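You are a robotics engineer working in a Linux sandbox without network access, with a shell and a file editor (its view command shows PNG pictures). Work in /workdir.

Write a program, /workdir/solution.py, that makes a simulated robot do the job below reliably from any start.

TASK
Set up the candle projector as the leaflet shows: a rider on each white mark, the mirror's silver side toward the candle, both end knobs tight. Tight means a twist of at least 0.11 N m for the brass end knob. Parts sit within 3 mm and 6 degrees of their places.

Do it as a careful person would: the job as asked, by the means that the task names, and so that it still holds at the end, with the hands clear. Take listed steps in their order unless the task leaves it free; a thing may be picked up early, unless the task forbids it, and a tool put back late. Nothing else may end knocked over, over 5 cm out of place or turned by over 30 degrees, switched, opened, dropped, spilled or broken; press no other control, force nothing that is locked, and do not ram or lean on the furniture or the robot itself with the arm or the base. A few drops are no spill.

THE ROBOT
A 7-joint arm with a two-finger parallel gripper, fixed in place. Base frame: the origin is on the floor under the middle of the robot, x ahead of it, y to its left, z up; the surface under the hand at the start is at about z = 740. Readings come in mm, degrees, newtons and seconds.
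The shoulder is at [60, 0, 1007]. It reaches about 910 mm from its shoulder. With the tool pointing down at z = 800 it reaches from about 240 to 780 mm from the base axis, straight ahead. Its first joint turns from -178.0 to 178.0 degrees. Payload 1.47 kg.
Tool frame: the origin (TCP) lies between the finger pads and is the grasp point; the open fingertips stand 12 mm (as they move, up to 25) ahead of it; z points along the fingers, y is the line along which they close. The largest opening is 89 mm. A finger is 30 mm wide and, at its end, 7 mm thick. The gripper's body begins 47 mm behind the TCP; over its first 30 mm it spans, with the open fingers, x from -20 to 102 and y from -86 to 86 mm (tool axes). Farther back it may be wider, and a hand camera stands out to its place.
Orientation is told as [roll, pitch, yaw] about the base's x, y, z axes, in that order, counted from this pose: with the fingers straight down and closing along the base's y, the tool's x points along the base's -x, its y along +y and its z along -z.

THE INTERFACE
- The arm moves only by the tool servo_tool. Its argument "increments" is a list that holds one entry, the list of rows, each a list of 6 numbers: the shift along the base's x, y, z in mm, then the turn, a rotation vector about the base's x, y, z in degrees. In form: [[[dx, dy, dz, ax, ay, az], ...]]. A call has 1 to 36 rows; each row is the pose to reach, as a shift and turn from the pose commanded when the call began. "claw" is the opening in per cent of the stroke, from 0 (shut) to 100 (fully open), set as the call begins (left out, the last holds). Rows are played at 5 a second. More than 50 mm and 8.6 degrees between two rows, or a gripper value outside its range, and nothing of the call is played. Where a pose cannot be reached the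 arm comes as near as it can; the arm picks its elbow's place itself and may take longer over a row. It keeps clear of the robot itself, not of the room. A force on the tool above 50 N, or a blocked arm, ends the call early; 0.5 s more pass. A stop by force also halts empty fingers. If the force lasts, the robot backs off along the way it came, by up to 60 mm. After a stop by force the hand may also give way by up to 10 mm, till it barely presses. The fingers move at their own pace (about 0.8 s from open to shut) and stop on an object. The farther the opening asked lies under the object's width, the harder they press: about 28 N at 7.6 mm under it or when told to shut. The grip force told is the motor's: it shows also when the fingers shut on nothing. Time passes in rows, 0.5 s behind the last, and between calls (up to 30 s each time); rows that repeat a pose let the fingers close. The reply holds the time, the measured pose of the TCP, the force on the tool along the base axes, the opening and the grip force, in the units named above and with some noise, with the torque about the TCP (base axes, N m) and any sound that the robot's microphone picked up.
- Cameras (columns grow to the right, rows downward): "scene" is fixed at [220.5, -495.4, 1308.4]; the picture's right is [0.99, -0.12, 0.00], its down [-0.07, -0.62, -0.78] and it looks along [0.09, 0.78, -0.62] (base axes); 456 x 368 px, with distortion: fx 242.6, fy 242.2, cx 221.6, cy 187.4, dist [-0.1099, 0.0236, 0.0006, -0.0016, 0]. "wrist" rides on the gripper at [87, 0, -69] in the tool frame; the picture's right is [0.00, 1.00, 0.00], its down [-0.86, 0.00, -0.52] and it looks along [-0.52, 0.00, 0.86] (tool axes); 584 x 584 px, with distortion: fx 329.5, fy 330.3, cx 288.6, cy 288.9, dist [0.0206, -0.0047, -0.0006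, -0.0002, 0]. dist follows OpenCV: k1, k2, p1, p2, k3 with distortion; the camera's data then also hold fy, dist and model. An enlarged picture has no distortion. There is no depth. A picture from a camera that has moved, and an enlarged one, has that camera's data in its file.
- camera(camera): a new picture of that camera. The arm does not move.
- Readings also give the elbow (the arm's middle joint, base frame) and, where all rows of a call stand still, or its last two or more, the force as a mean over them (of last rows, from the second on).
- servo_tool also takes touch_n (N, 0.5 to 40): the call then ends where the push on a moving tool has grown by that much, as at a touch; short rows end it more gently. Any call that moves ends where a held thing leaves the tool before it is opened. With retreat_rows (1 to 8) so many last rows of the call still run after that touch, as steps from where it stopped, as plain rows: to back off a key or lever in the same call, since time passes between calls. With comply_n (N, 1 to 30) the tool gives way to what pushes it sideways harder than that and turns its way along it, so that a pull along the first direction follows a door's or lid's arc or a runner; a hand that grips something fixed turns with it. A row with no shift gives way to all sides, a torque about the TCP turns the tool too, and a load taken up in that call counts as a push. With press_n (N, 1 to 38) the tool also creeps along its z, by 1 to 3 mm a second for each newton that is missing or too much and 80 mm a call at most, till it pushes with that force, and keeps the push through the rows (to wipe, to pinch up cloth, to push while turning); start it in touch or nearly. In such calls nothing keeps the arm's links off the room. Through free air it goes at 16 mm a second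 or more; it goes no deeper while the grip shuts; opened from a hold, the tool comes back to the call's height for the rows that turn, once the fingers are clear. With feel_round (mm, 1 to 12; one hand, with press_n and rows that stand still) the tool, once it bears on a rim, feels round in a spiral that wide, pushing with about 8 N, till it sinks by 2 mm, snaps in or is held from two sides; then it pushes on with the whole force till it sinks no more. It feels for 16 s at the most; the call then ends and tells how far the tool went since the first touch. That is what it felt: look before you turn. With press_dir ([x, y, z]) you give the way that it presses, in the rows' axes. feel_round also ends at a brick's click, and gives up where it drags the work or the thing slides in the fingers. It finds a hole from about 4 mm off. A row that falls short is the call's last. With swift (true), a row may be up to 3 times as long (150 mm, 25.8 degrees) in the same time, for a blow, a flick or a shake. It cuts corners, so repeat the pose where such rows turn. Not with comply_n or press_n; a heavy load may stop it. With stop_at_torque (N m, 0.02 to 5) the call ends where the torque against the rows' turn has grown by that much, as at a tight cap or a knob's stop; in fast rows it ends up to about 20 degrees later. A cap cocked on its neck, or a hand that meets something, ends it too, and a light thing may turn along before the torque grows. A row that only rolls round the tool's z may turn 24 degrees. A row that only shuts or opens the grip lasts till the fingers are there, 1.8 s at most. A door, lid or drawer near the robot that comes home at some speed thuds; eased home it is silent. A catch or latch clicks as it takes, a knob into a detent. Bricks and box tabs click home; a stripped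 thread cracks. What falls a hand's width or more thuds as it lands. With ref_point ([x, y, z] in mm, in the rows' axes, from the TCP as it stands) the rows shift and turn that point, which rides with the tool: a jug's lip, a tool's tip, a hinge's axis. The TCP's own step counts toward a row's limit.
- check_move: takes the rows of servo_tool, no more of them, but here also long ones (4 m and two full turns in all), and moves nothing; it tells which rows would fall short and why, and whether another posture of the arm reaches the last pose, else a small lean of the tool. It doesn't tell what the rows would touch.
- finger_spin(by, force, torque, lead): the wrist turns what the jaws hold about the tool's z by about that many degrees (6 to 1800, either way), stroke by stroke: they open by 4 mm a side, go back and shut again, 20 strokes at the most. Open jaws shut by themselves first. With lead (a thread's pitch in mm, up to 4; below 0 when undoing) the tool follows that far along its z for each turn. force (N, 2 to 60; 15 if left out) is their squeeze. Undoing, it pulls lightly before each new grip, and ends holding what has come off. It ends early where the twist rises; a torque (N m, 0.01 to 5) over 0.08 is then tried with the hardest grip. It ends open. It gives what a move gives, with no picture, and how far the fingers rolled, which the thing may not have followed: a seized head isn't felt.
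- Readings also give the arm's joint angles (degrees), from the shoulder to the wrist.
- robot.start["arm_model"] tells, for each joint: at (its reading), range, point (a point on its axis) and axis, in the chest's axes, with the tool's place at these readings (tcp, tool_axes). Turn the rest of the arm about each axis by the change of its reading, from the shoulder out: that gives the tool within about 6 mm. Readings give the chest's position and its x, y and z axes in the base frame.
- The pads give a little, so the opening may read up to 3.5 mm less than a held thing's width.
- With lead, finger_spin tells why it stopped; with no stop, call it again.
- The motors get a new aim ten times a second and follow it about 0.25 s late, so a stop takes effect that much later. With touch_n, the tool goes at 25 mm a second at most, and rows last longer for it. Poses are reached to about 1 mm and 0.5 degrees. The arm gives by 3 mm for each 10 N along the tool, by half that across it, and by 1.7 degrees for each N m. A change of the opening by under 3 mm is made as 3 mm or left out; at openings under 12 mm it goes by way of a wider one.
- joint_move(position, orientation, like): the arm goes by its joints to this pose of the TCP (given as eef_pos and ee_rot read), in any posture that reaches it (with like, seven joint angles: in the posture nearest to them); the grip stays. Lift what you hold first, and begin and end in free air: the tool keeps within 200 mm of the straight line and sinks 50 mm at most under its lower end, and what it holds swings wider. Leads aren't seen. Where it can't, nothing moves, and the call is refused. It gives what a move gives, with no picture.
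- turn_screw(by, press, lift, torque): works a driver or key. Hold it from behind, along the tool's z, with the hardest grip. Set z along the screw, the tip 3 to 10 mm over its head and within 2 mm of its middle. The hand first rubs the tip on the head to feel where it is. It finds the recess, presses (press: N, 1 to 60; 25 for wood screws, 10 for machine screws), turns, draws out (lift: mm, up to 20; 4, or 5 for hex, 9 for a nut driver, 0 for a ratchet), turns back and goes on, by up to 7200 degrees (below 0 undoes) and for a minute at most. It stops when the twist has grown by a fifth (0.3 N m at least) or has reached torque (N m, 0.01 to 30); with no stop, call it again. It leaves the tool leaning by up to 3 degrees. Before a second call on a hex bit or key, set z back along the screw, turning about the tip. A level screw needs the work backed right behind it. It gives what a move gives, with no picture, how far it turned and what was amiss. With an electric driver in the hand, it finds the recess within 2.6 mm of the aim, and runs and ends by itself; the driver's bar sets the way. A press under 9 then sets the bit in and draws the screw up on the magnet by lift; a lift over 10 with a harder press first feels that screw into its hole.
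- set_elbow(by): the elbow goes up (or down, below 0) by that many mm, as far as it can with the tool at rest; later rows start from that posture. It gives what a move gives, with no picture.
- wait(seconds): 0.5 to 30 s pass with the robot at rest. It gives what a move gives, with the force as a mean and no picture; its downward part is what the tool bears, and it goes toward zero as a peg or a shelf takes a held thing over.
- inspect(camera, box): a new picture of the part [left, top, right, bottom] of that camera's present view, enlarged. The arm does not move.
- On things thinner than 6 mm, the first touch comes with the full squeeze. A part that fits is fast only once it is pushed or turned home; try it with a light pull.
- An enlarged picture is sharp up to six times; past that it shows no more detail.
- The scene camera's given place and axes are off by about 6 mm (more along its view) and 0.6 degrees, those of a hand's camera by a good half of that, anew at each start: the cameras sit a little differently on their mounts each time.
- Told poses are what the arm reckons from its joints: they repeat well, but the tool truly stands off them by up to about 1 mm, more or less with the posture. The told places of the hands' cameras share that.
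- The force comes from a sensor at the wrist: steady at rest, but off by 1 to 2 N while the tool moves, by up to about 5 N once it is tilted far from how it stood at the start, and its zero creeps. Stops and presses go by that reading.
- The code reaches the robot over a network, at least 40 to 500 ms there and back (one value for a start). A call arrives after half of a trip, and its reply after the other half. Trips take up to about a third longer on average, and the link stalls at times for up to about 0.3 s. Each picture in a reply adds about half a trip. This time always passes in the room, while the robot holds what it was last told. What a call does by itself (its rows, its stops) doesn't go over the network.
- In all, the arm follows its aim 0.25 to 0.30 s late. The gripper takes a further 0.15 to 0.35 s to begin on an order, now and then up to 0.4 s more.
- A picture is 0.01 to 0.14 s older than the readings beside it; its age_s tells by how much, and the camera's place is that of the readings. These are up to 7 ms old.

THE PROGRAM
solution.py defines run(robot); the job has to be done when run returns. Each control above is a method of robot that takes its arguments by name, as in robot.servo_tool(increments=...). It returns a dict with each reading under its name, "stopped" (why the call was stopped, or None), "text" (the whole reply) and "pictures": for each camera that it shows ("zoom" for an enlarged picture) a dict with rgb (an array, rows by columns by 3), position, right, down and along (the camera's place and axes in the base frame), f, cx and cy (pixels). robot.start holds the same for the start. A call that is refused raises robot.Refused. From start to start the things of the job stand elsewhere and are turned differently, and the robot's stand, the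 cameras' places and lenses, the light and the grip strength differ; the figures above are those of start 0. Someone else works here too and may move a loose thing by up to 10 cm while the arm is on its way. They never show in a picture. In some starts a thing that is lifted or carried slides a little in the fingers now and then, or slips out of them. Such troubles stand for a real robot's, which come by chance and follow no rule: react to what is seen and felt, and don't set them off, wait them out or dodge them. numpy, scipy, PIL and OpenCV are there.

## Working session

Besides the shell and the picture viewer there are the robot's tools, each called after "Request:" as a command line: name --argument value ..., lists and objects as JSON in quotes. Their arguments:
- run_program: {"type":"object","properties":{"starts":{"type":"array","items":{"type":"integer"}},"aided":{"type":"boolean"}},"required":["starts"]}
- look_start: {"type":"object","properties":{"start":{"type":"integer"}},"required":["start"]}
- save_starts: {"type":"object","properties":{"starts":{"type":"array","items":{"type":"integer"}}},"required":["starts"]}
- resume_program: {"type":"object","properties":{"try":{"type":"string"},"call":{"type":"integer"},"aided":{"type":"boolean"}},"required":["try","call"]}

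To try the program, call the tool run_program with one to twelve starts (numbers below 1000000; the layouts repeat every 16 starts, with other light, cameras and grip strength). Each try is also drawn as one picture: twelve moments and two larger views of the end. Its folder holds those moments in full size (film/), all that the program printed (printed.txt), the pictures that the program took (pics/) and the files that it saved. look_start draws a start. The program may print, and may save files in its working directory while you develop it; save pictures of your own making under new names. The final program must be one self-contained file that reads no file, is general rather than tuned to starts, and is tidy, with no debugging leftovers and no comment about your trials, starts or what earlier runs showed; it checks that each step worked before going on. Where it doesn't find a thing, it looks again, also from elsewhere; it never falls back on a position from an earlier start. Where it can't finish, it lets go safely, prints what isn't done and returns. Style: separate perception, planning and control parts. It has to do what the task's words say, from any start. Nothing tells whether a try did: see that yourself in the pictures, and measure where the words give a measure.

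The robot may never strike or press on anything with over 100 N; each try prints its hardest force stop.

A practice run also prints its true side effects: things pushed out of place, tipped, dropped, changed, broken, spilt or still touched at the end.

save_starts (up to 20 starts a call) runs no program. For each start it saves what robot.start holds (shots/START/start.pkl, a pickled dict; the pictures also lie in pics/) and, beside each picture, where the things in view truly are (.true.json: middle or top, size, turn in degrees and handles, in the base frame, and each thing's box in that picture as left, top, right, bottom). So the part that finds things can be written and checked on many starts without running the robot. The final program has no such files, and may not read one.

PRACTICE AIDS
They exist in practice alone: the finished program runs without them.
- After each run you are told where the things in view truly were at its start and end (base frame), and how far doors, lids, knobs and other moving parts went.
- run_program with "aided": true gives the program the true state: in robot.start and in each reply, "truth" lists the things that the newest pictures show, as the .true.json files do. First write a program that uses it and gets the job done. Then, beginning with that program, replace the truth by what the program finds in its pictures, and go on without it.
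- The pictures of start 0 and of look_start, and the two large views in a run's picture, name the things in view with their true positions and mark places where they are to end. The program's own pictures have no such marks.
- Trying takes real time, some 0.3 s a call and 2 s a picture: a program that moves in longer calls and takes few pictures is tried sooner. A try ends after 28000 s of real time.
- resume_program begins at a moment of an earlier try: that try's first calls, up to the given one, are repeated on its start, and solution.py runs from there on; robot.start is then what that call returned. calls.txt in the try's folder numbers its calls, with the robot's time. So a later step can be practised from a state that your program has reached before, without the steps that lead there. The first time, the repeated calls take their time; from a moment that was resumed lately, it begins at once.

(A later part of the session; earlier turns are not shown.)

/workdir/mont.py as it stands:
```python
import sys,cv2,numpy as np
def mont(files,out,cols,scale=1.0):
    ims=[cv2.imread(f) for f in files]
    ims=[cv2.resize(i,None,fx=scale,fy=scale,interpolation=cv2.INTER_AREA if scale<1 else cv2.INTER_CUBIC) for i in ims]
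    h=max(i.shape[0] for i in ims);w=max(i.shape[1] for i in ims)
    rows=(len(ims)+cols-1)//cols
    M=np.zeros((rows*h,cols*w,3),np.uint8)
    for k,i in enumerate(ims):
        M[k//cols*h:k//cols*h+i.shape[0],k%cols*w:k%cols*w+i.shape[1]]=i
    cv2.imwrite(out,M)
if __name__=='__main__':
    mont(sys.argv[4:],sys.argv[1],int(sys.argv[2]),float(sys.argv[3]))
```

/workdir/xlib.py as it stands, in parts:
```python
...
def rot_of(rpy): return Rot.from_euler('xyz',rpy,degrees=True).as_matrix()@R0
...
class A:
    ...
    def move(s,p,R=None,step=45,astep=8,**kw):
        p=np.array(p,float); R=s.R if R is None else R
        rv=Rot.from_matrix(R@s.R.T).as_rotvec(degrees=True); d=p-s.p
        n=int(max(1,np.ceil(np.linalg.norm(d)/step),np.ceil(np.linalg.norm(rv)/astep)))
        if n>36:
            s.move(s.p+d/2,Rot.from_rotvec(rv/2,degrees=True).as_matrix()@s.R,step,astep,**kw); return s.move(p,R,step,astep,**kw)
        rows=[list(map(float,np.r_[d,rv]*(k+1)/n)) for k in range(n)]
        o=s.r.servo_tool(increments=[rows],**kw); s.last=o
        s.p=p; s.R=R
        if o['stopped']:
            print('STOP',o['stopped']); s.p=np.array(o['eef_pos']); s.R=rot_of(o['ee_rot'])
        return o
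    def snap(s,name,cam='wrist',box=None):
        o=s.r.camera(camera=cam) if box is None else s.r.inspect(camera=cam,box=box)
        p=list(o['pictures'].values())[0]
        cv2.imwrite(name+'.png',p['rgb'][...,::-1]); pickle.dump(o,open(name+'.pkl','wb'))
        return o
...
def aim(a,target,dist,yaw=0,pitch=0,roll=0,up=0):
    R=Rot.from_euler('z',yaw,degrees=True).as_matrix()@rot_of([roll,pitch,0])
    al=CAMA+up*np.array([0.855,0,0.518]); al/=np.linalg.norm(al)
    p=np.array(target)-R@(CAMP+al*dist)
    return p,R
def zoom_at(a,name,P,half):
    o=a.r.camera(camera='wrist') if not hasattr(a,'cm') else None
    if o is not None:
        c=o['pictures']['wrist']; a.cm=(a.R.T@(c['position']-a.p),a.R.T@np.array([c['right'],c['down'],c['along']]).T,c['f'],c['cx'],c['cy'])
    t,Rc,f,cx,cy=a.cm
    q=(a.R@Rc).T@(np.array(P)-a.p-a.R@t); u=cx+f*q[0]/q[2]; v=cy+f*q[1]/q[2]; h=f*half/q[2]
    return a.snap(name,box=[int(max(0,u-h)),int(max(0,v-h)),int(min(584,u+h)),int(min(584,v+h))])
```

```bash
cd /workdir; cat runs/006_start0/printed.txt | grep -v chest
```

```text
cmd [400.   0. 950.] [0. 0. 0.]
time: 2.8 | eef_pos: [400.0, 0.9, 950.7] | ee_rot: [0.0, 0.0, 0.0] | wrist_force: [0.0, -0.1, 0.0] | wrist_torque: [0.02, 0.0, 0.0] | grip_width: 88.7 | gripper_force: 0.1 | joint angles: [32.4, -28.1, -29.2, 142.9, -15.0, 62.9, -166.8] | elbow: [-9.0, -74.0, 1287.1] | joints allow a turn about the tool's z of: [360.0, -50.0] |  None
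   after [399.9, 0.8, 950.6] [0.0, 0.0, 0.0]
   after [399.9, 0.8, 950.6] [0.0, 0.0, 0.0]
{'stopped': None, 'text': 'every row is in reach', 'every row is in reach': '', 'pictures': {}}
cmd [400.   0. 950.] [ 0.  0. 50.]
time: 8.2 | eef_pos: [399.3, -0.6, 950.9] | ee_rot: [-0.1, -0.1, 50.2] | wrist_force: [0.2, -0.1, 0.2] | wrist_torque: [0.02, 0.02, 0.0] | grip_width: 88.7 | gripper_force: 0.0 | joint angles: [91.8, -82.3, -58.5, 136.8, -61.1, 104.8, -175.5] | elbow: [114.2, -284.9, 1073.8] | joints allow a turn about the tool's z of: [360.0, 0.0] |  None
   after [399.4, -0.5, 951.0] [-0.1, 0.0, 50.2]
   after [399.4, -0.5, 951.0] [-0.1, 0.0, 50.2]
time: 11.6
eef_pos: [399.4, -0.5, 951.0]
ee_rot: [-0.1, 0.0, 50.2]
wrist_force: [0.0, 0.0, 0.1]
mean force: [0.01, 0.01, 0.1]
wrist_torque: [0.01, 0.0, 0.0]
grip_width: 88.7
gripper_force: 0.1
joint angles: [91.8, -82.2, -58.5, 136.8, -61.1, 104.8, -175.5]
elbow: [114.2, -284.9, 1073.8]
joints allow a turn about the tool's z of: [360.0, 0.0]
time: 12.4
eef_pos: [399.4, -0.4, 951.0]
ee_rot: [-0.1, 0.0, 41.9]
wrist_force: [0.2, -0.2, 0.1]
wrist_torque: [0.03, 0.02, 0.0]
grip_width: 88.7
gripper_force: 0.1
joint angles: [90.8, -80.5, -58.9, 136.9, -60.2, 103.2, -168.0]
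elbow: [108.9, -283.9, 1082.0]
joints allow a turn about the tool's z of: [360.0, -10.0]
cmd [400.   0. 950.] [  0.   0. -90.]
time: 16.4 | eef_pos: [399.5, 0.1, 949.2] | ee_rot: [-0.2, -0.2, -89.9] | wrist_force: [-0.1, 0.1, 0.1] | wrist_torque: [-0.02, 0.0, 0.0] | grip_width: 88.7 | gripper_force: 0.0 | joint angles: [74.7, -56.0, -58.8, 139.5, -45.8, 81.9, -49.5] | elbow: [43.1, -232.2, 1193.2] | joints allow a turn about the tool's z of: [260.0, -140.0] |  None
   after [399.8, 0.1, 949.4] [-0.2, -0.2, -89.7]
   after [399.7, 0.1, 949.3] [-0.2, -0.2, -89.7]
cmd [400.   0. 950.] [   0.    0. -180.]
time: 22.0 | eef_pos: [400.0, 0.2, 949.5] | ee_rot: [0.2, -0.2, -179.9] | wrist_force: [0.0, -0.1, -0.1] | wrist_torque: [0.01, 0.01, 0.0] | grip_width: 88.7 | gripper_force: 0.0 | joint angles: [57.8, -39.2, -49.8, 141.5, -31.2, 69.6, 27.2] | elbow: [9.0, -155.9, 1255.9] | joints allow a turn about the tool's z of: [170.0, -230.0] |  None
   after [400.1, 0.3, 949.9] [0.2, -0.2, -179.7]
   after [400.1, 0.3, 949.9] [0.2, -0.2, -179.7]
cmd [ 480. -280.  900.] [   0.    0. -180.]
time: 27.3 | eef_pos: [479.9, -278.7, 899.4] | ee_rot: [0.2, -0.2, -179.7] | wrist_force: [-0.1, -0.3, -0.1] | wrist_torque: [0.05, -0.02, 0.0] | grip_width: 88.7 | gripper_force: 0.0 | joint angles: [78.2, -39.4, -99.2, 112.7, -43.1, 67.1, -3.9] | elbow: [71.0, -199.2, 1228.0] | joints allow a turn about the tool's z of: [200.0, -180.0] |  None
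   after [481.0, -278.8, 899.2] [0.2, -0.2, -179.7]
   after [481.0, -278.8, 899.3] [0.2, -0.2, -179.7]
cmd [ 480. -280.  900.] [  0.   0. -90.]
time: 33.7 | eef_pos: [480.4, -279.2, 899.0] | ee_rot: [0.2, 0.0, -90.0] | wrist_force: [-0.2, -0.1, -0.1] | wrist_torque: [0.01, -0.03, 0.0] | grip_width: 88.7 | gripper_force: 0.0 | joint angles: [76.8, -54.4, -90.4, 111.1, -56.3, 77.4, -86.0] | elbow: [56.8, -244.2, 1177.0] | joints allow a turn about the tool's z of: [290.0, -90.0] |  None
   after [480.4, -279.2, 899.1] [0.2, 0.0, -90.0]
   after [480.4, -279.2, 899.1] [0.2, 0.0, -90.0]
cmd [ 480. -280.  900.] [0. 0. 0.]
time: 39.3 | eef_pos: [480.3, -279.4, 899.1] | ee_rot: [0.2, 0.1, 0.3] | wrist_force: [0.1, 0.0, -0.1] | wrist_torque: [0.01, 0.01, 0.0] | grip_width: 88.7 | gripper_force: 0.0 | joint angles: [78.0, -66.6, -83.9, 109.6, -65.8, 87.8, -171.9] | elbow: [56.2, -271.9, 1128.0] | joints allow a turn about the tool's z of: [360.0, 0.0] |  None
   after [480.1, -279.5, 899.0] [0.1, 0.2, 0.2]
   after [480.1, -279.5, 899.0] [0.1, 0.2, 0.2]
time: 43.0
eef_pos: [480.1, -279.5, 899.2]
ee_rot: [0.2, 0.1, 0.1]
wrist_force: [0.0, 0.1, -0.1]
wrist_torque: [-0.02, 0.0, 0.0]
grip_width: 88.7
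gripper_force: 0.0
joint angles: [80.3, -79.0, -76.8, 108.9, -75.0, 98.7, -168.5]
elbow: [62.0, -290.0, 1074.9]
```

```bash
cd /workdir; python3 - <<'E'
s=open('xlib.py').read()
s=s.replace("""        if o['stopped']:
            print('STOP',o['stopped']);""","""        if o['stopped'] or np.linalg.norm(np.array(o['eef_pos'])-p)>5 or Rot.from_matrix(rot_of(o['ee_rot'])@R.T).magnitude()>0.05:
            print('STOP',o['text']);""")
s+='''
def goyaw(a,p,R,yaw,zs=940):
    if not hasattr(a,'yaw'): a.yaw=0
    a.move([*a.p[:2],max(a.p[2],zs)],rot_of([0,0,a.yaw]))
    n=int(abs(yaw-a.yaw)//120)+1; p0=a.p.copy(); p1=np.array([*p[:2],max(p[2],zs)])
    for k in range(1,n+1): a.move(p0+(p1-p0)*k/n,rot_of([0,0,a.yaw+(yaw-a.yaw)*k/n]))
    a.yaw=yaw
    a.move(p1,R); a.move(p,R)
'''
s=s.replace("""cv2.imwrite(name+'.png',p['rgb'][...,::-1]); pickle""","""o['cmd']=(s.p.copy(),s.R.copy()); o['state']={k:v for k,v in s.last.items() if k not in('pictures','truth')}; cv2.imwrite(name+'.png',p['rgb'][...,::-1]); pickle""")
open('xlib.py','w').write(s)
E
cat > tmp/ex.py <<'E'
def run(robot):
    a=A(robot)
    T={'rider':([481,218,780],50),'cup':([394,263,774],40),'knob':([394,373,772],25),'candle':([367,105,761],35),'holder':([314,-108,766],45),
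       'holderT':([397,-47,780],45),'green':([483,33,790],50),'red':([483,-47,790],50),'screen':([483,-127,790],55),'mirror':([483,-207,790],50),'arrow':([483,-287,790],50),
       'studB':([608,-96,770],65),'mark':([608,99,770],65),'studR':([608,364,770],65)}
    for k,(yaw,pitch) in enumerate([(-10,15),(-65,-15),(-180,0),(-290,-15)]):
        for n,(P,h) in (list(T.items())[::1 if k%2==0 else -1]):
            y=yaw
            if k==2 and P[0]>600: continue
            if k==3 and n=='studR': pitch=0
            p,R=aim(a,P,280,y,pitch if not(k==1 and P[1]>200) else -5)
            goyaw(a,p,R,y,900); a.last=robot.wait(seconds=0.5)
            zoom_at(a,f'{n}{k}',P,h)
            if P[0]>600 or n in('screen','rider'): a.snap(f'full_{n}{k}')
E
cat xlib.py tmp/ex.py > solution.py
```

```text
(no output)
```

Request:
run_program --starts '[0]'

```text
start 0: the program ran to its end; ended at 292 s after 336 calls; force stops 0; side effects: none; picture: runs/007_start0/film.png
truly, at the start (base frame, mm): optical rail middle [608.0, 134.0, 762.0], turned -90.0 degrees; rail rider middle [481.0, 498.0, 780.0], turned -90.0 degrees; rail rider middle [481.0, 428.0, 780.0], turned -90.0 degrees; rail rider middle [481.0, 358.0, 780.0], turned -90.0 degrees; rail rider middle [481.0, 288.0, 780.0], turned -90.0 degrees; rail rider middle [481.0, 218.0, 780.0], turned -90.0 degrees; rail rider middle [481.0, 148.0, 780.0], turned -90.0 degrees; brass candle holder middle [394.0, 263.0, 774.0], turned -90.0 degrees; beeswax stub middle [367.0, 105.0, 761.0], turned 80.0 degrees; slotted holder middle [333.0, 6.0, 766.0], turned -29.0 degrees; blue-backed mirror middle [483.0, -207.0, 781.0], turned -90.0 degrees; slotted holder middle [397.0, -47.0, 774.0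], turned -90.0 degrees; green-framed condenser middle [483.0, 33.0, 781.0], turned -90.0 degrees; slotted holder middle [314.0, -108.0, 766.0], turned 98.0 degrees; arrow transparency middle [483.0, -287.0, 781.0], turned -90.0 degrees; slotted holder middle [397.0, -207.0, 774.0], turned -90.0 degrees
truly, at the end (base frame, mm): optical rail middle [608.0, 134.0, 762.0], turned -90.0 degrees; rail rider middle [481.0, 498.0, 780.0], turned -90.0 degrees; rail rider middle [481.0, 428.0, 780.0], turned -90.0 degrees; rail rider middle [481.0, 358.0, 780.0], turned -90.0 degrees; rail rider middle [481.0, 288.0, 780.0], turned -90.0 degrees; rail rider middle [481.0, 218.0, 780.0], turned -90.0 degrees; rail rider middle [481.0, 148.0, 780.0], turned -90.0 degrees; brass candle holder middle [394.0, 263.0, 774.0], turned -90.0 degrees; beeswax stub middle [367.0, 105.0, 761.0], turned 80.0 degrees; slotted holder middle [333.0, 6.0, 766.0], turned -29.0 degrees; blue-backed mirror middle [483.0, -207.0, 781.0], turned -90.0 degrees; slotted holder middle [397.0, -47.0, 774.0], turned -90.0 degrees; green-framed condenser middle [483.0, 33.0, 781.0], turned -90.0 degrees; slotted holder middle [314.0, -108.0, 766.0], turned 98.0 degrees; arrow transparency middle [483.0, -287.0, 781.0], turned -90.0 degrees; slotted holder middle [397.0, -207.0, 774.0], turned -90.0 degrees
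the arm can: row 1 (row 1: joint 1 at its end (1 is at the shoulder); short by 6.0 mm and 7.0 degrees)
joints allow a turn about the tool's z of: [280.0, -60.0]
chest position: [0.1, 0.1, 1007.2]
chest axes: [[1.0, 0.0, 0.0], [0.0, 1.0, 0.0], [0.0, 0.0, 1.0]]
STOP time: 83.4
eef_pos: [596.9, 356.9, 949.6]
ee_rot: [0.4, -0.4, -13.9]
wrist_force: [0.0, 0.0, -0.3]
wrist_torque: [0.0, 0.0, 0.0]
grip_width: 88.7
gripper_force: 0.0
joint angles: [175.3, -65.0, -94.9, 65.1, -65.6, 95.7, -105.5]
elbow: [331.1, 29.9, 1127.0]
out of reach, approached as far as the arm can: row 1 (row 1: joint 1 at its end (1 is at the shoulder); short by 8.0 mm and 4.0 degrees)
joints allow a turn about the tool's z of: [280.0, -70.0]
chest position: [0.1, 0.1, 1007.2]
chest axes: [[1.0, 0.0, 0.0], [0.0, 1.0, 0.0], [0.0, 0.0, 1.0]]
STOP time: 84.3
eef_pos: [596.2, 358.5, 948.2]
ee_rot: [0.5, -0.4, -15.6]
wrist_force: [-0.2, -0.2, -0.4]
wrist_torque: [0.03, -0.02, -0.01]
grip_width: 88.7
gripper_force: 0.0
joint angles: [175.3, -66.3, -93.2, 65.1, -67.3, 96.5, -103.2]
elbow: [333.1, 29.9, 1121.9]
out of reach, approached as far as the arm can: row 1 (row 1: joint 1 at its end (1 is at the shoulder); short by 10.0 mm and 6.0 degrees)
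joints allow a turn about the tool's z of: [280.0, -70.0]
chest position: [0.1, 0.1, 1007.2]
chest axes: [[1.0, 0.0, 0.0], [0.0, 1.0, 0.0], [0.0, 0.0, 1.0]]
STOP time: 85.1
eef_pos: [596.2, 359.0, 948.7]
ee_rot: [0.5, -0.4, -16.7]
wrist_force: [0.1, 0.0, -0.3]
wrist_torque: [0.0, 0.01, 0.0]
grip_width: 88.7
gripper_force: 0.0
joint angles: [175.5, -66.2, -93.4, 64.9, -67.3, 96.5, -102.2]
elbow: [333.0, 31.0, 1121.9]
out of reach, approached as far as the arm can: row 1 (row 1: joint 1 at its end (1 is at the shoulder); short by 10.0 mm and 6.0 degrees)
joints allow a turn about the tool's z of: [270.0, -70.0]
chest position: [0.1, 0.1, 1007.2]
chest axes: [[1.0, 0.0, 0.0], [0.0, 1.0, 0.0], [0.0, 0.0, 1.0]]
STOP time: 87.9
eef_pos: [597.2, 357.1, 948.8]
ee_rot: [0.4, -0.2, -37.6]
wrist_force: [0.1, 0.1, -0.6]
wrist_torque: [-0.02, 0.01, 0.0]
grip_width: 88.7
gripper_force: 0.1
joint angles: [175.4, -69.6, -88.1, 64.4, -72.4, 99.9, -80.7]
elbow: [336.9, 29.9, 1111.1]
out of reach, approached as far as the arm can: row 4 (row 4: joint 1 at its end (1 is at the shoulder); short by 2.0 mm and 7.0 degrees)
joints allow a turn about the tool's z of: [250.0, -90.0]
chest position: [0.1, 0.1, 1007.2]
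chest axes: [[1.0, 0.0, 0.0], [0.0, 1.0, 0.0], [0.0, 0.0, 1.0]]
```

```bash
cd /workdir; d=runs/007_start0; grep -c STOP $d/printed.txt; grep -A3 STOP $d/printed.txt | head -40; python3 mont.py tmp/m2.png 4 0.7 $d/{holder,holderT}?.png $d/mirror?.png;  python3 mont.py tmp/m3.png 4 0.7 $d/{green,red,screen,arrow}?.png;  python3 mont.py tmp/m4.png 3 0.8 $d/stud??.png $d/mark?.png
```

```text
7
STOP time: 79.0
eef_pos: [595.1, 355.9, 949.5]
ee_rot: [-0.1, 0.1, -9.7]
wrist_force: [-0.1, 0.5, -0.4]
--
STOP time: 79.8
eef_pos: [596.7, 354.3, 949.4]
ee_rot: [-0.1, 0.6, -10.4]
wrist_force: [0.2, -0.1, -0.2]
--
STOP time: 80.6
eef_pos: [596.6, 354.3, 949.5]
ee_rot: [-0.1, 0.6, -10.4]
wrist_force: [0.1, -0.1, -0.3]
--
STOP time: 83.4
eef_pos: [596.9, 356.9, 949.6]
ee_rot: [0.4, -0.4, -13.9]
wrist_force: [0.0, 0.0, -0.3]
--
STOP time: 84.3
eef_pos: [596.2, 358.5, 948.2]
ee_rot: [0.5, -0.4, -15.6]
wrist_force: [-0.2, -0.2, -0.4]
--
STOP time: 85.1
eef_pos: [596.2, 359.0, 948.7]
ee_rot: [0.5, -0.4, -16.7]
wrist_force: [0.1, 0.0, -0.3]
--
STOP time: 87.9
eef_pos: [597.2, 357.1, 948.8]
ee_rot: [0.4, -0.2, -37.6]
wrist_force: [0.1, 0.1, -0.6]
```

View /workdir/tmp/m2.png

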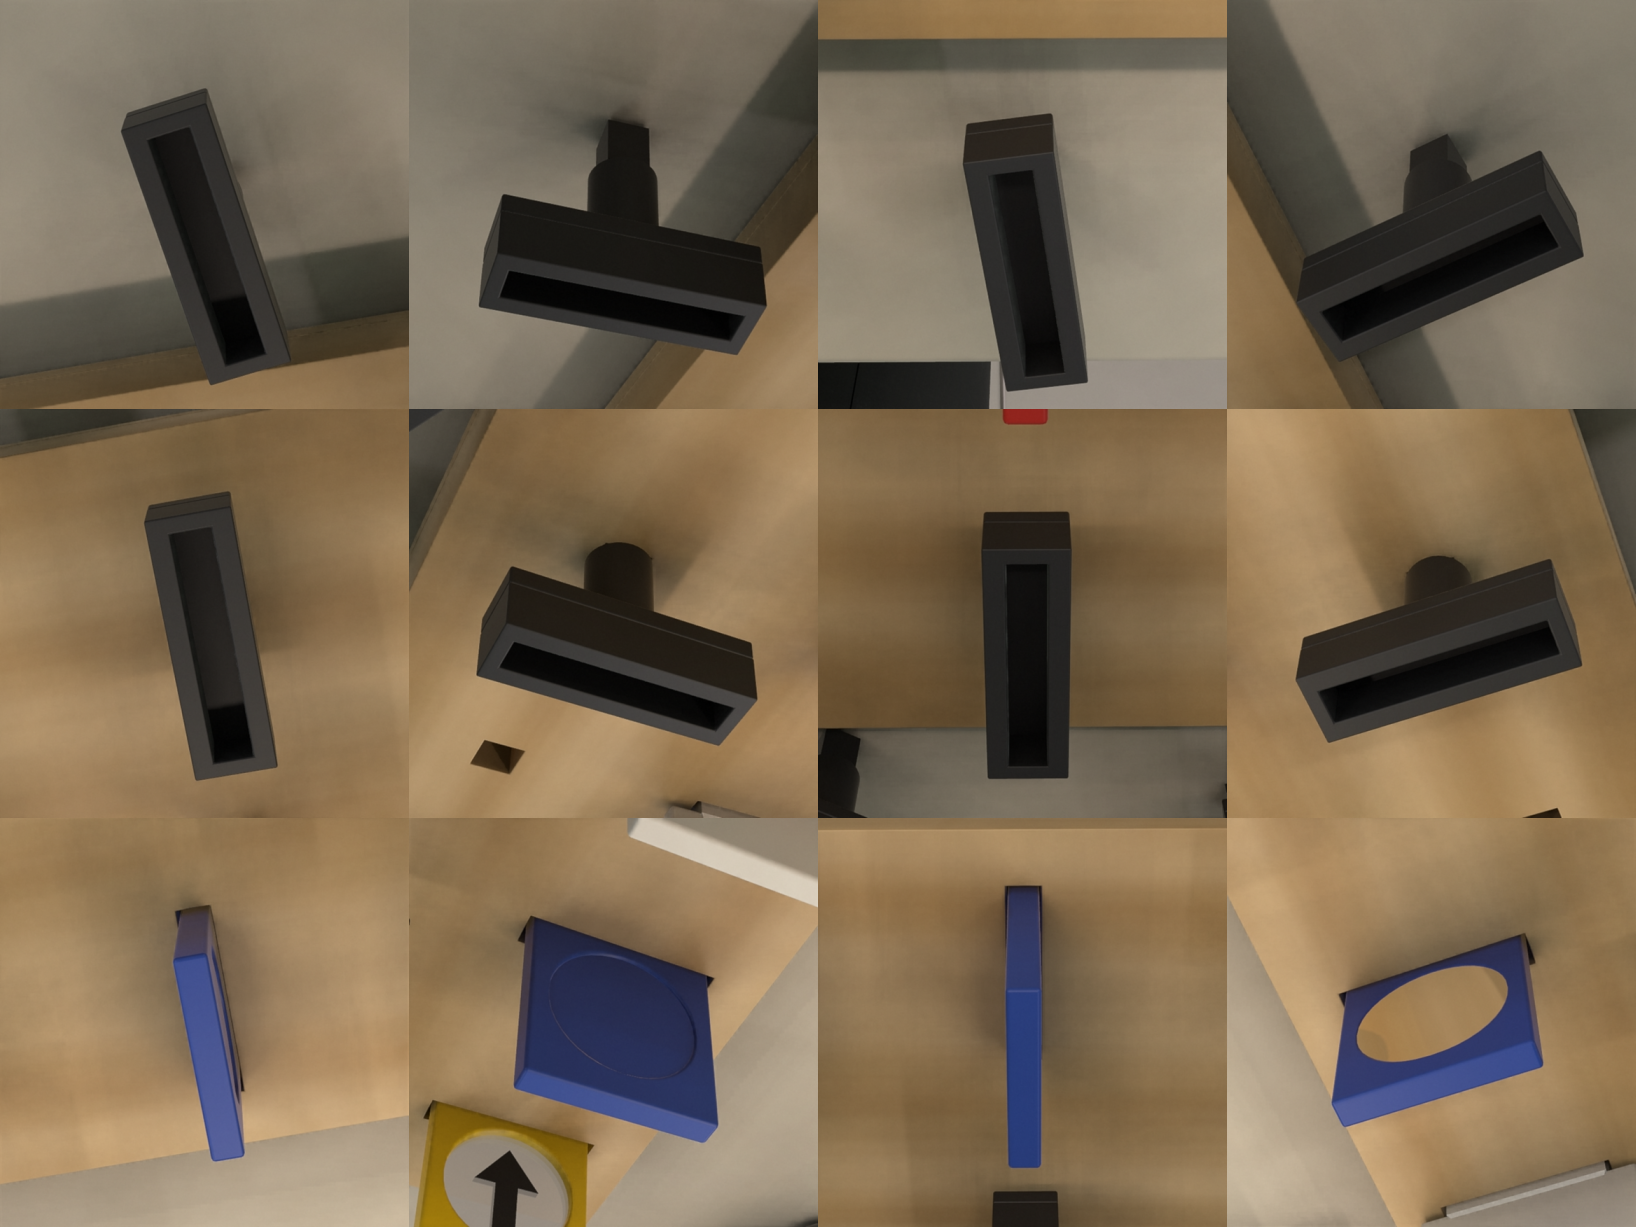

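View /workdir/tmp/m3.png

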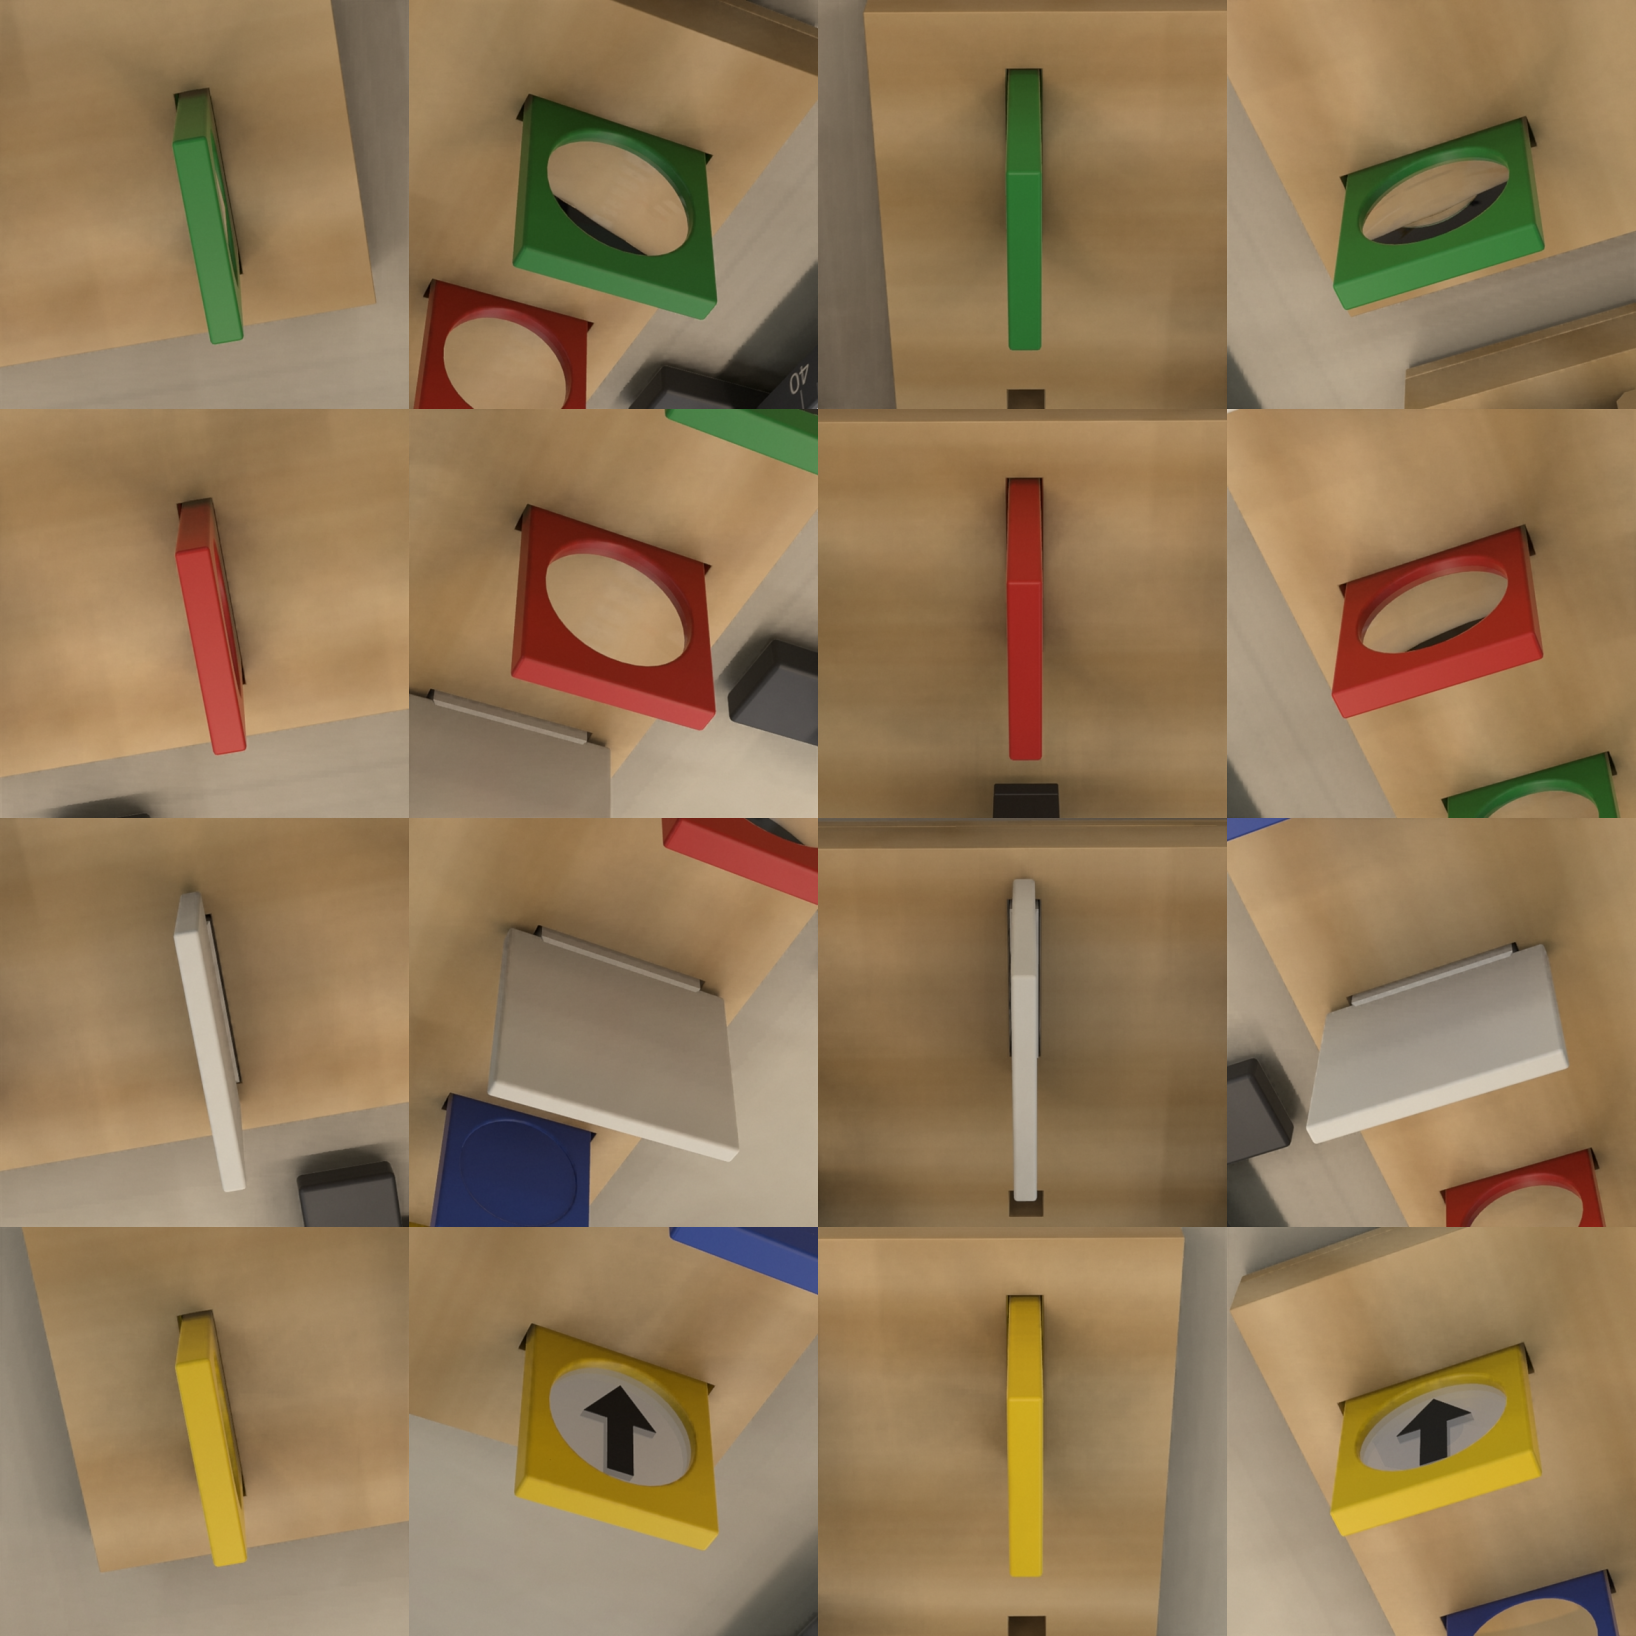

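View /workdir/tmp/m4.png

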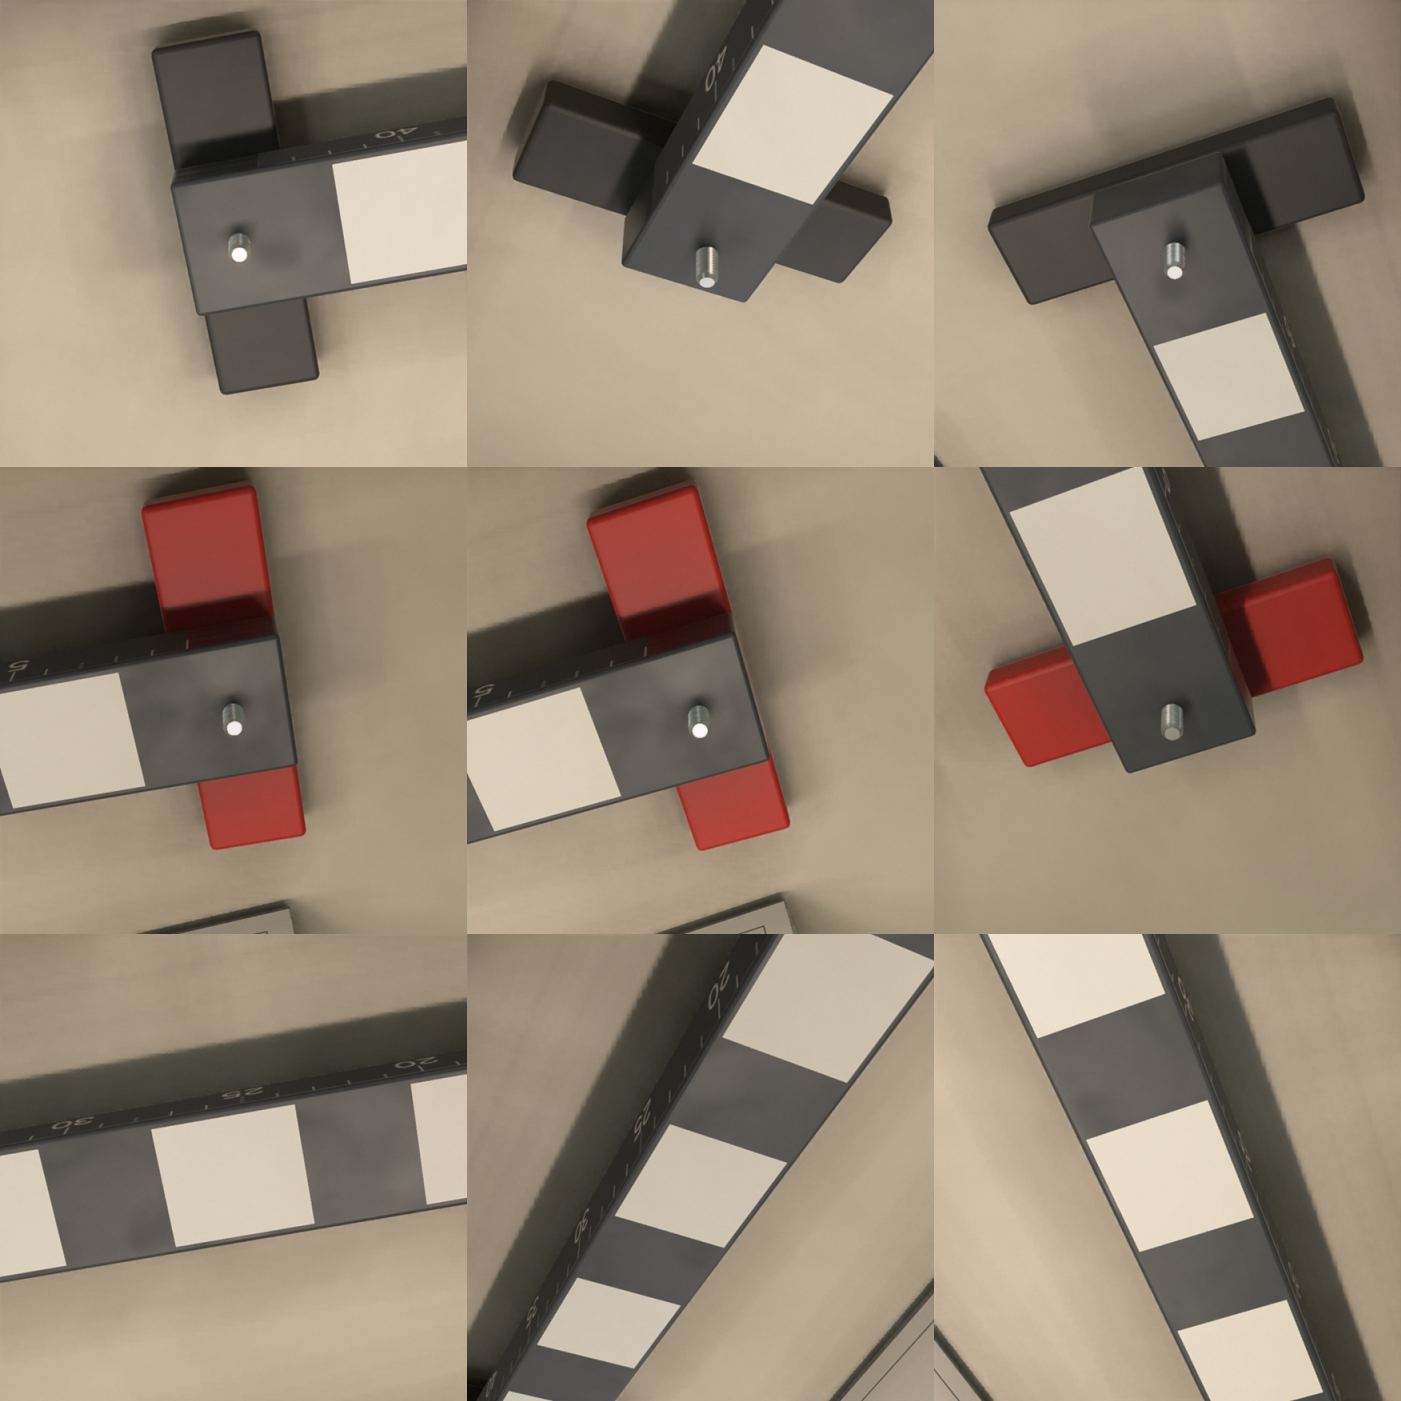

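```bash
mkdir -p /workdir/dev && cd /workdir/dev && cat > geo.py <<'E'
import numpy as np, cv2, pickle
from scipy.spatial.transform import Rotation
def pose(p=(0,0,0),R=None):
    T=np.eye(4); T[:3,3]=p
    if R is not None: T[:3,:3]=R
    return T
def rot(v): return Rotation.from_rotvec(v,degrees=True).as_matrix()
def inv(T): return pose(-T[:3,:3].T@T[:3,3],T[:3,:3].T)
def xf(T,P): return np.asarray(P)@T[:3,:3].T+T[:3,3]
def unit(v): return v/np.maximum(np.linalg.norm(v,axis=-1,keepdims=True),1e-9)
def twist(x): return pose(x[:3],rot(x[3:6]))
class View:
    def __init__(s,pic,corr=np.eye(4)):
        s.rgb=pic['rgb']; s.img=cv2.GaussianBlur(pic['rgb'].astype(np.float32),(0,0),0.8)
        s.told=pose(pic['position'],Rotation.from_matrix(np.array([pic['right'],pic['down'],pic['along']]).T).as_matrix())
        s.T=s.told@corr
        s.f=np.array([pic['f'],pic.get('fy',pic['f'])]); s.c=np.array([pic['cx'],pic['cy']]); s.dist=np.array(pic.get('dist',[0]*5),float)
    def project(s,P,T=None):
        T=s.T if T is None else T
        q=(P-T[:3,3])@T[:3,:3]; z=np.maximum(q[...,2],1e-3); x=q[...,0]/z; y=q[...,1]/z
        k1,k2,p1,p2,k3=s.dist; r=np.minimum(x*x+y*y,3); g=1+r*(k1+r*(k2+r*k3))
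        return np.stack([x*g+2*p1*x*y+p2*(r+2*x*x),y*g+p1*(r+2*y*y)+2*p2*x*y],-1)*s.f+s.c
    def rays(s,uv):
        K=np.array([[s.f[0],0,s.c[0]],[0,s.f[1],s.c[1]],[0,0,1]])
        q=cv2.undistortPoints(np.array(uv,float).reshape(-1,1,2),K,s.dist).reshape(-1,2)
        return unit(np.c_[q,np.ones(len(q))]@s.T[:3,:3].T)
    def onplane(s,uv,z):
        d=s.rays(uv); return s.T[:3,3]+d*((z-s.T[2,3])/d[:,2])[:,None]
def load(f,corr=np.eye(4)):
    o=pickle.load(open(f,'rb')); v=View(list(o['pictures'].values())[0],corr); v.o=o; return v
class Shape:
    def __init__(s): s.boxes=[]; s.cyls=[]; s.E=[]; s.sil=[]
    def seg(s,a,b,n1,n2,bev=0,n=None):
        a,b=np.array(a,float),np.array(b,float); n=n or 10
        for t in np.linspace(0.12,0.88,n): s.E.append(np.r_[a+(b-a)*t,unit(b-a),n1,n2,bev])
    def box(s,hx,hy,z0,z1,bev=0,cx=0,cy=0,skip=()):
        c=np.array([cx,cy,(z0+z1)/2]); h=np.array([hx,hy,(z1-z0)/2]); s.boxes.append((c,h)); I=np.eye(3)
        for k in range(3):
            i,j=(k+1)%3,(k+2)%3
            for a in(-1,1):
                for b in(-1,1):
                    n1,n2=a*I[i],b*I[j]
                    if 'bottom' in skip and min(n1[2],n2[2])<0: continue
                    if 'top' in skip and max(n1[2],n2[2])>0: continue
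                    m=c+n1*h[i]+n2*h[j]; s.seg(m-I[k]*h[k],m+I[k]*h[k],n1,n2,bev)
    def rect(s,hx,hy,z,cx=0,cy=0):
        C=[(cx-hx,cy-hy,z),(cx+hx,cy-hy,z),(cx+hx,cy+hy,z),(cx-hx,cy+hy,z)]
        for k in range(4): s.seg(C[k],C[(k+1)%4],[0,0,1],[0,0,1])
    def ring(s,r,z,nz=1,side=1,bev=0):
        for a in np.arange(36)*np.pi/18:
            d=np.array([np.cos(a),np.sin(a),0]); s.E.append(np.r_[r*d+[0,0,z],-d[1],d[0],0,0,0,nz,d if side else [0,0,nz],bev])
    def cyl(s,r,z0,z1,top=True,bottom=True,bev=0):
        s.cyls.append((r,z0,z1))
        if top: s.ring(r,z1,1,1,bev)
        if bottom: s.ring(r,z0,-1,1,bev)
    def points(s,eye):
        E=np.array(s.E); P,T,N1,N2,bev=E[:,:3],E[:,3:6],E[:,6:9],E[:,9:12],E[:,12:]
        v=unit(eye-P); a,b=(N1*v).sum(1),(N2*v).sum(1); vis=np.maximum(a,b)>0.12; sil=a*b<0
        n=unit(np.cross(T,v)); n*=np.sign((n*(N1+N2)).sum(1))[:,None]; n=np.where(sil[:,None],n,unit(N1+N2))
        P=P+bev*(n-N1-N2)
        for r,z0,z1 in s.cyls:
            d=np.hypot(*eye[:2]); al=np.arctan2(eye[1],eye[0])
            for sg in(-1,1):
                an=al+sg*np.arccos(min(1,r/d)); z=z0+(z1-z0)*np.linspace(.12,.88,10)
                P=np.r_[P,np.c_[np.full(10,r*np.cos(an)),np.full(10,r*np.sin(an)),z]]; T=np.r_[T,np.tile([0,0,1],(10,1))]; vis=np.r_[vis,np.full(10,d>r)]; sil=np.r_[sil,np.ones(10,bool)]
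        return P,T,vis,sil
    def hides(s,eye,P,m=-0.6):
        D=eye-P; hit=np.zeros(len(P),bool)
        with np.errstate(all='ignore'):
            for c,h in s.boxes:
                a,b=(c-h-m-P)/D,(c+h+m-P)/D; hit|=np.maximum(np.minimum(a,b).max(1),0)<np.minimum(np.maximum(a,b).min(1),1)
            for r,z0,z1 in s.cyls:
                A=(D[:,:2]**2).sum(1); B=(D[:,:2]*P[:,:2]).sum(1); q=np.sqrt(B*B-A*((P[:,:2]**2).sum(1)-(r+m)**2))
                a,b=(z0-m-P[:,2])/D[:,2],(z1+m-P[:,2])/D[:,2]
                hit|=np.maximum(np.maximum((-B-q)/A,np.minimum(a,b)),0)<np.minimum(np.minimum((-B+q)/A,np.maximum(a,b)),1)
        return hit
def measure(v,P,T,L,Tc=None):
    uv=v.project(P,Tc); t=unit(v.project(P+0.1*T,Tc)-uv); n=np.c_[-t[:,1],t[:,0]]
    ss=np.arange(-L-1,L+1.01,0.5); pr=0
    for k in(-1.5,0,1.5):
        g=(uv[:,None]+n[:,None]*ss[None,:,None]+k*t[:,None]).astype(np.float32)
        pr=pr+cv2.remap(v.img,g[...,0],g[...,1],cv2.INTER_CUBIC,borderMode=cv2.BORDER_REPLICATE)/3
    G=np.linalg.norm(pr[:,2:]-pr[:,:-2],axis=2); sg=ss[1:-1]
    pk=(G[:,1:-1]>=G[:,:-2])&(G[:,1:-1]>=G[:,2:]); k=np.argmax(pk*G[:,1:-1]**0.7*np.exp(-0.5*(sg[1:-1]/(0.6*L))**2),1)+1; i=np.arange(len(P))
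    a,b,c=G[i,k-1],G[i,k],G[i,k+1]; off=sg[k]+0.5*np.clip(0.5*(a-c)/np.minimum(a-2*b+c,-1e-6),-.5,.5)
    H,W=v.img.shape[:2]; ok=pk[i,k-1]&(b>2.0)&(uv>3).all(1)&(uv<[W-4,H-4]).all(1)
    return uv+n*off[:,None],n,ok,np.minimum(b/8,1)
def draw(v,items,Tc=None,scale=1):
    im=cv2.resize(v.rgb[...,::-1],None,fx=scale,fy=scale,interpolation=cv2.INTER_CUBIC); Tc=v.T if Tc is None else Tc
    for sh,T in items:
        eye=xf(inv(T),Tc[:3,3]); P,Tn,vis,sil=sh.points(eye); vis&=~sh.hides(eye,P)
        for u in v.project(xf(T,P[vis]),Tc):
            if abs(u).max()<3000: cv2.circle(im,tuple(((u+.5)*scale*16-8).astype(int)),14,(255,0,255),-1,cv2.LINE_AA,4)
    return im
E
cat > cal0.py <<'E'
from geo import *
import glob,sys
from scipy.optimize import least_squares
d='../runs/007_start0/'
fs=sorted(glob.glob(d+'stud*.pkl')+glob.glob(d+'mark*.pkl')+glob.glob(d+'full_stud*.pkl')+glob.glob(d+'full_mark*.pkl'))
V=[load(f) for f in fs]
v=load(d+'mark0.pkl'); print(v.onplane(np.array([[152,1130-934],[295,1105-934],[314,1222-934],[176,1246-934]])/0.8,772))
v=load(d+'mark1.pkl'); print(v.onplane(np.array([[670-467,1124-934],[787-467,1164-934],[723-467,1247-934],[615-467,1215-934]])/0.8,772))
for v,f in zip(V,fs):
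    p,R=v.o['cmd']; st=v.o['state']
    import sys; sys.path.append('..'); from xlib import rot_of
    M=inv(pose(st['eef_pos'],rot_of(st['ee_rot'])))@v.told
    print(f[-18:],M[:3,3].round(2),M[:3,2].round(4),(st['eef_pos']-p).round(1),v.f,v.c)
E
python3 cal0.py
```

```text
[[592.96449936  77.73183245 772.        ]
 [592.80245952 117.22141439 772.        ]
 [626.78687348 117.15366113 772.        ]
 [627.16739439  77.72935204 772.        ]]
[[591.44786256 115.39527667 772.        ]
 [626.47742192 115.08352645 772.        ]
 [626.02214624  75.70704158 772.        ]
 [591.50180139  75.623325   772.        ]]
rt0/full_mark0.pkl [ 86.11   1.74 -69.1 ] [-0.5184 -0.0018  0.8551] [-0.3  0.  -0. ] [329.5 330.3] [288.6 288.9]
rt0/full_mark1.pkl [ 88.09   1.31 -69.17] [-5.188e-01 -1.000e-04  8.549e-01] [-0.2  0.8  0.5] [329.5 330.3] [288.6 288.9]
rt0/full_mark3.pkl [ 84.79  -0.19 -68.85] [-0.5156 -0.0014  0.8568] [-0.3 -0.1  0. ] [329.5 330.3] [288.6 288.9]
t0/full_studB0.pkl [ 86.22   1.94 -69.06] [-0.5181 -0.0012  0.8553] [-0.4  0.   0.2] [329.5 330.3] [288.6 288.9]
t0/full_studB1.pkl [ 87.8    1.32 -69.04] [-5.197e-01 -1.000e-04  8.543e-01] [-0.5 -0.2 -0.4] [329.5 330.3] [288.6 288.9]
t0/full_studB3.pkl [ 84.9   -0.45 -69.25] [-0.5158 -0.0016  0.8567] [-0.3 -0.1  0. ] [329.5 330.3] [288.6 288.9]
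t0/full_studR0.pkl [ 86.35   1.65 -69.1 ] [-0.5189 -0.0017  0.8548] [0. 0. 0.] [329.5 330.3] [288.6 288.9]
t0/full_studR1.pkl [ 86.33   1.8  -68.59] [-0.5187 -0.0012  0.855 ] [0.  0.1 0. ] [329.5 330.3] [288.6 288.9]
t0/full_studR3.pkl [ 85.01  -0.17 -69.15] [-0.5155 -0.0011  0.8569] [-0.1 -0.1 -0.4] [329.5 330.3] [288.6 288.9]
7_start0/mark0.pkl [ 86.11   1.74 -69.1 ] [-0.5184 -0.0018  0.8551] [-0.3  0.  -0. ] [1259.2 1259.2] [303.5 297.1]
7_start0/mark1.pkl [ 88.09   1.31 -69.17] [-5.188e-01 -1.000e-04  8.549e-01] [-0.2  0.8  0.5] [1259.2 1259.2] [303.5 297.1]
7_start0/mark3.pkl [ 84.79  -0.19 -68.85] [-0.5156 -0.0014  0.8568] [-0.3 -0.1  0. ] [1259.2 1259.2] [303.5 297.1]
_start0/studB0.pkl [ 86.22   1.94 -69.06] [-0.5181 -0.0012  0.8553] [-0.4  0.   0.2] [1259.2 1259.2] [303.5 297.1]
_start0/studB1.pkl [ 87.8    1.32 -69.04] [-5.197e-01 -1.000e-04  8.544e-01] [-0.5 -0.2 -0.4] [1259.2 1259.2] [303.5 297.1]
_start0/studB3.pkl [ 84.9   -0.45 -69.25] [-0.5158 -0.0016  0.8567] [-0.3 -0.1  0. ] [1259.2 1259.2] [303.5 297.1]
_start0/studR0.pkl [ 86.35   1.65 -69.1 ] [-0.5189 -0.0017  0.8548] [0. 0. 0.] [1182.1 1182.1] [249.2 494.5]
_start0/studR1.pkl [ 86.33   1.8  -68.59] [-0.5187 -0.0012  0.855 ] [0.  0.1 0. ] [1175.2 1175.2] [272.7 503.9]
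_start0/studR3.pkl [ 85.01  -0.17 -69.15] [-0.5155 -0.0011  0.8569] [-0.1 -0.1 -0.4] [1259.2 1259.2] [303.5 297.1]
```

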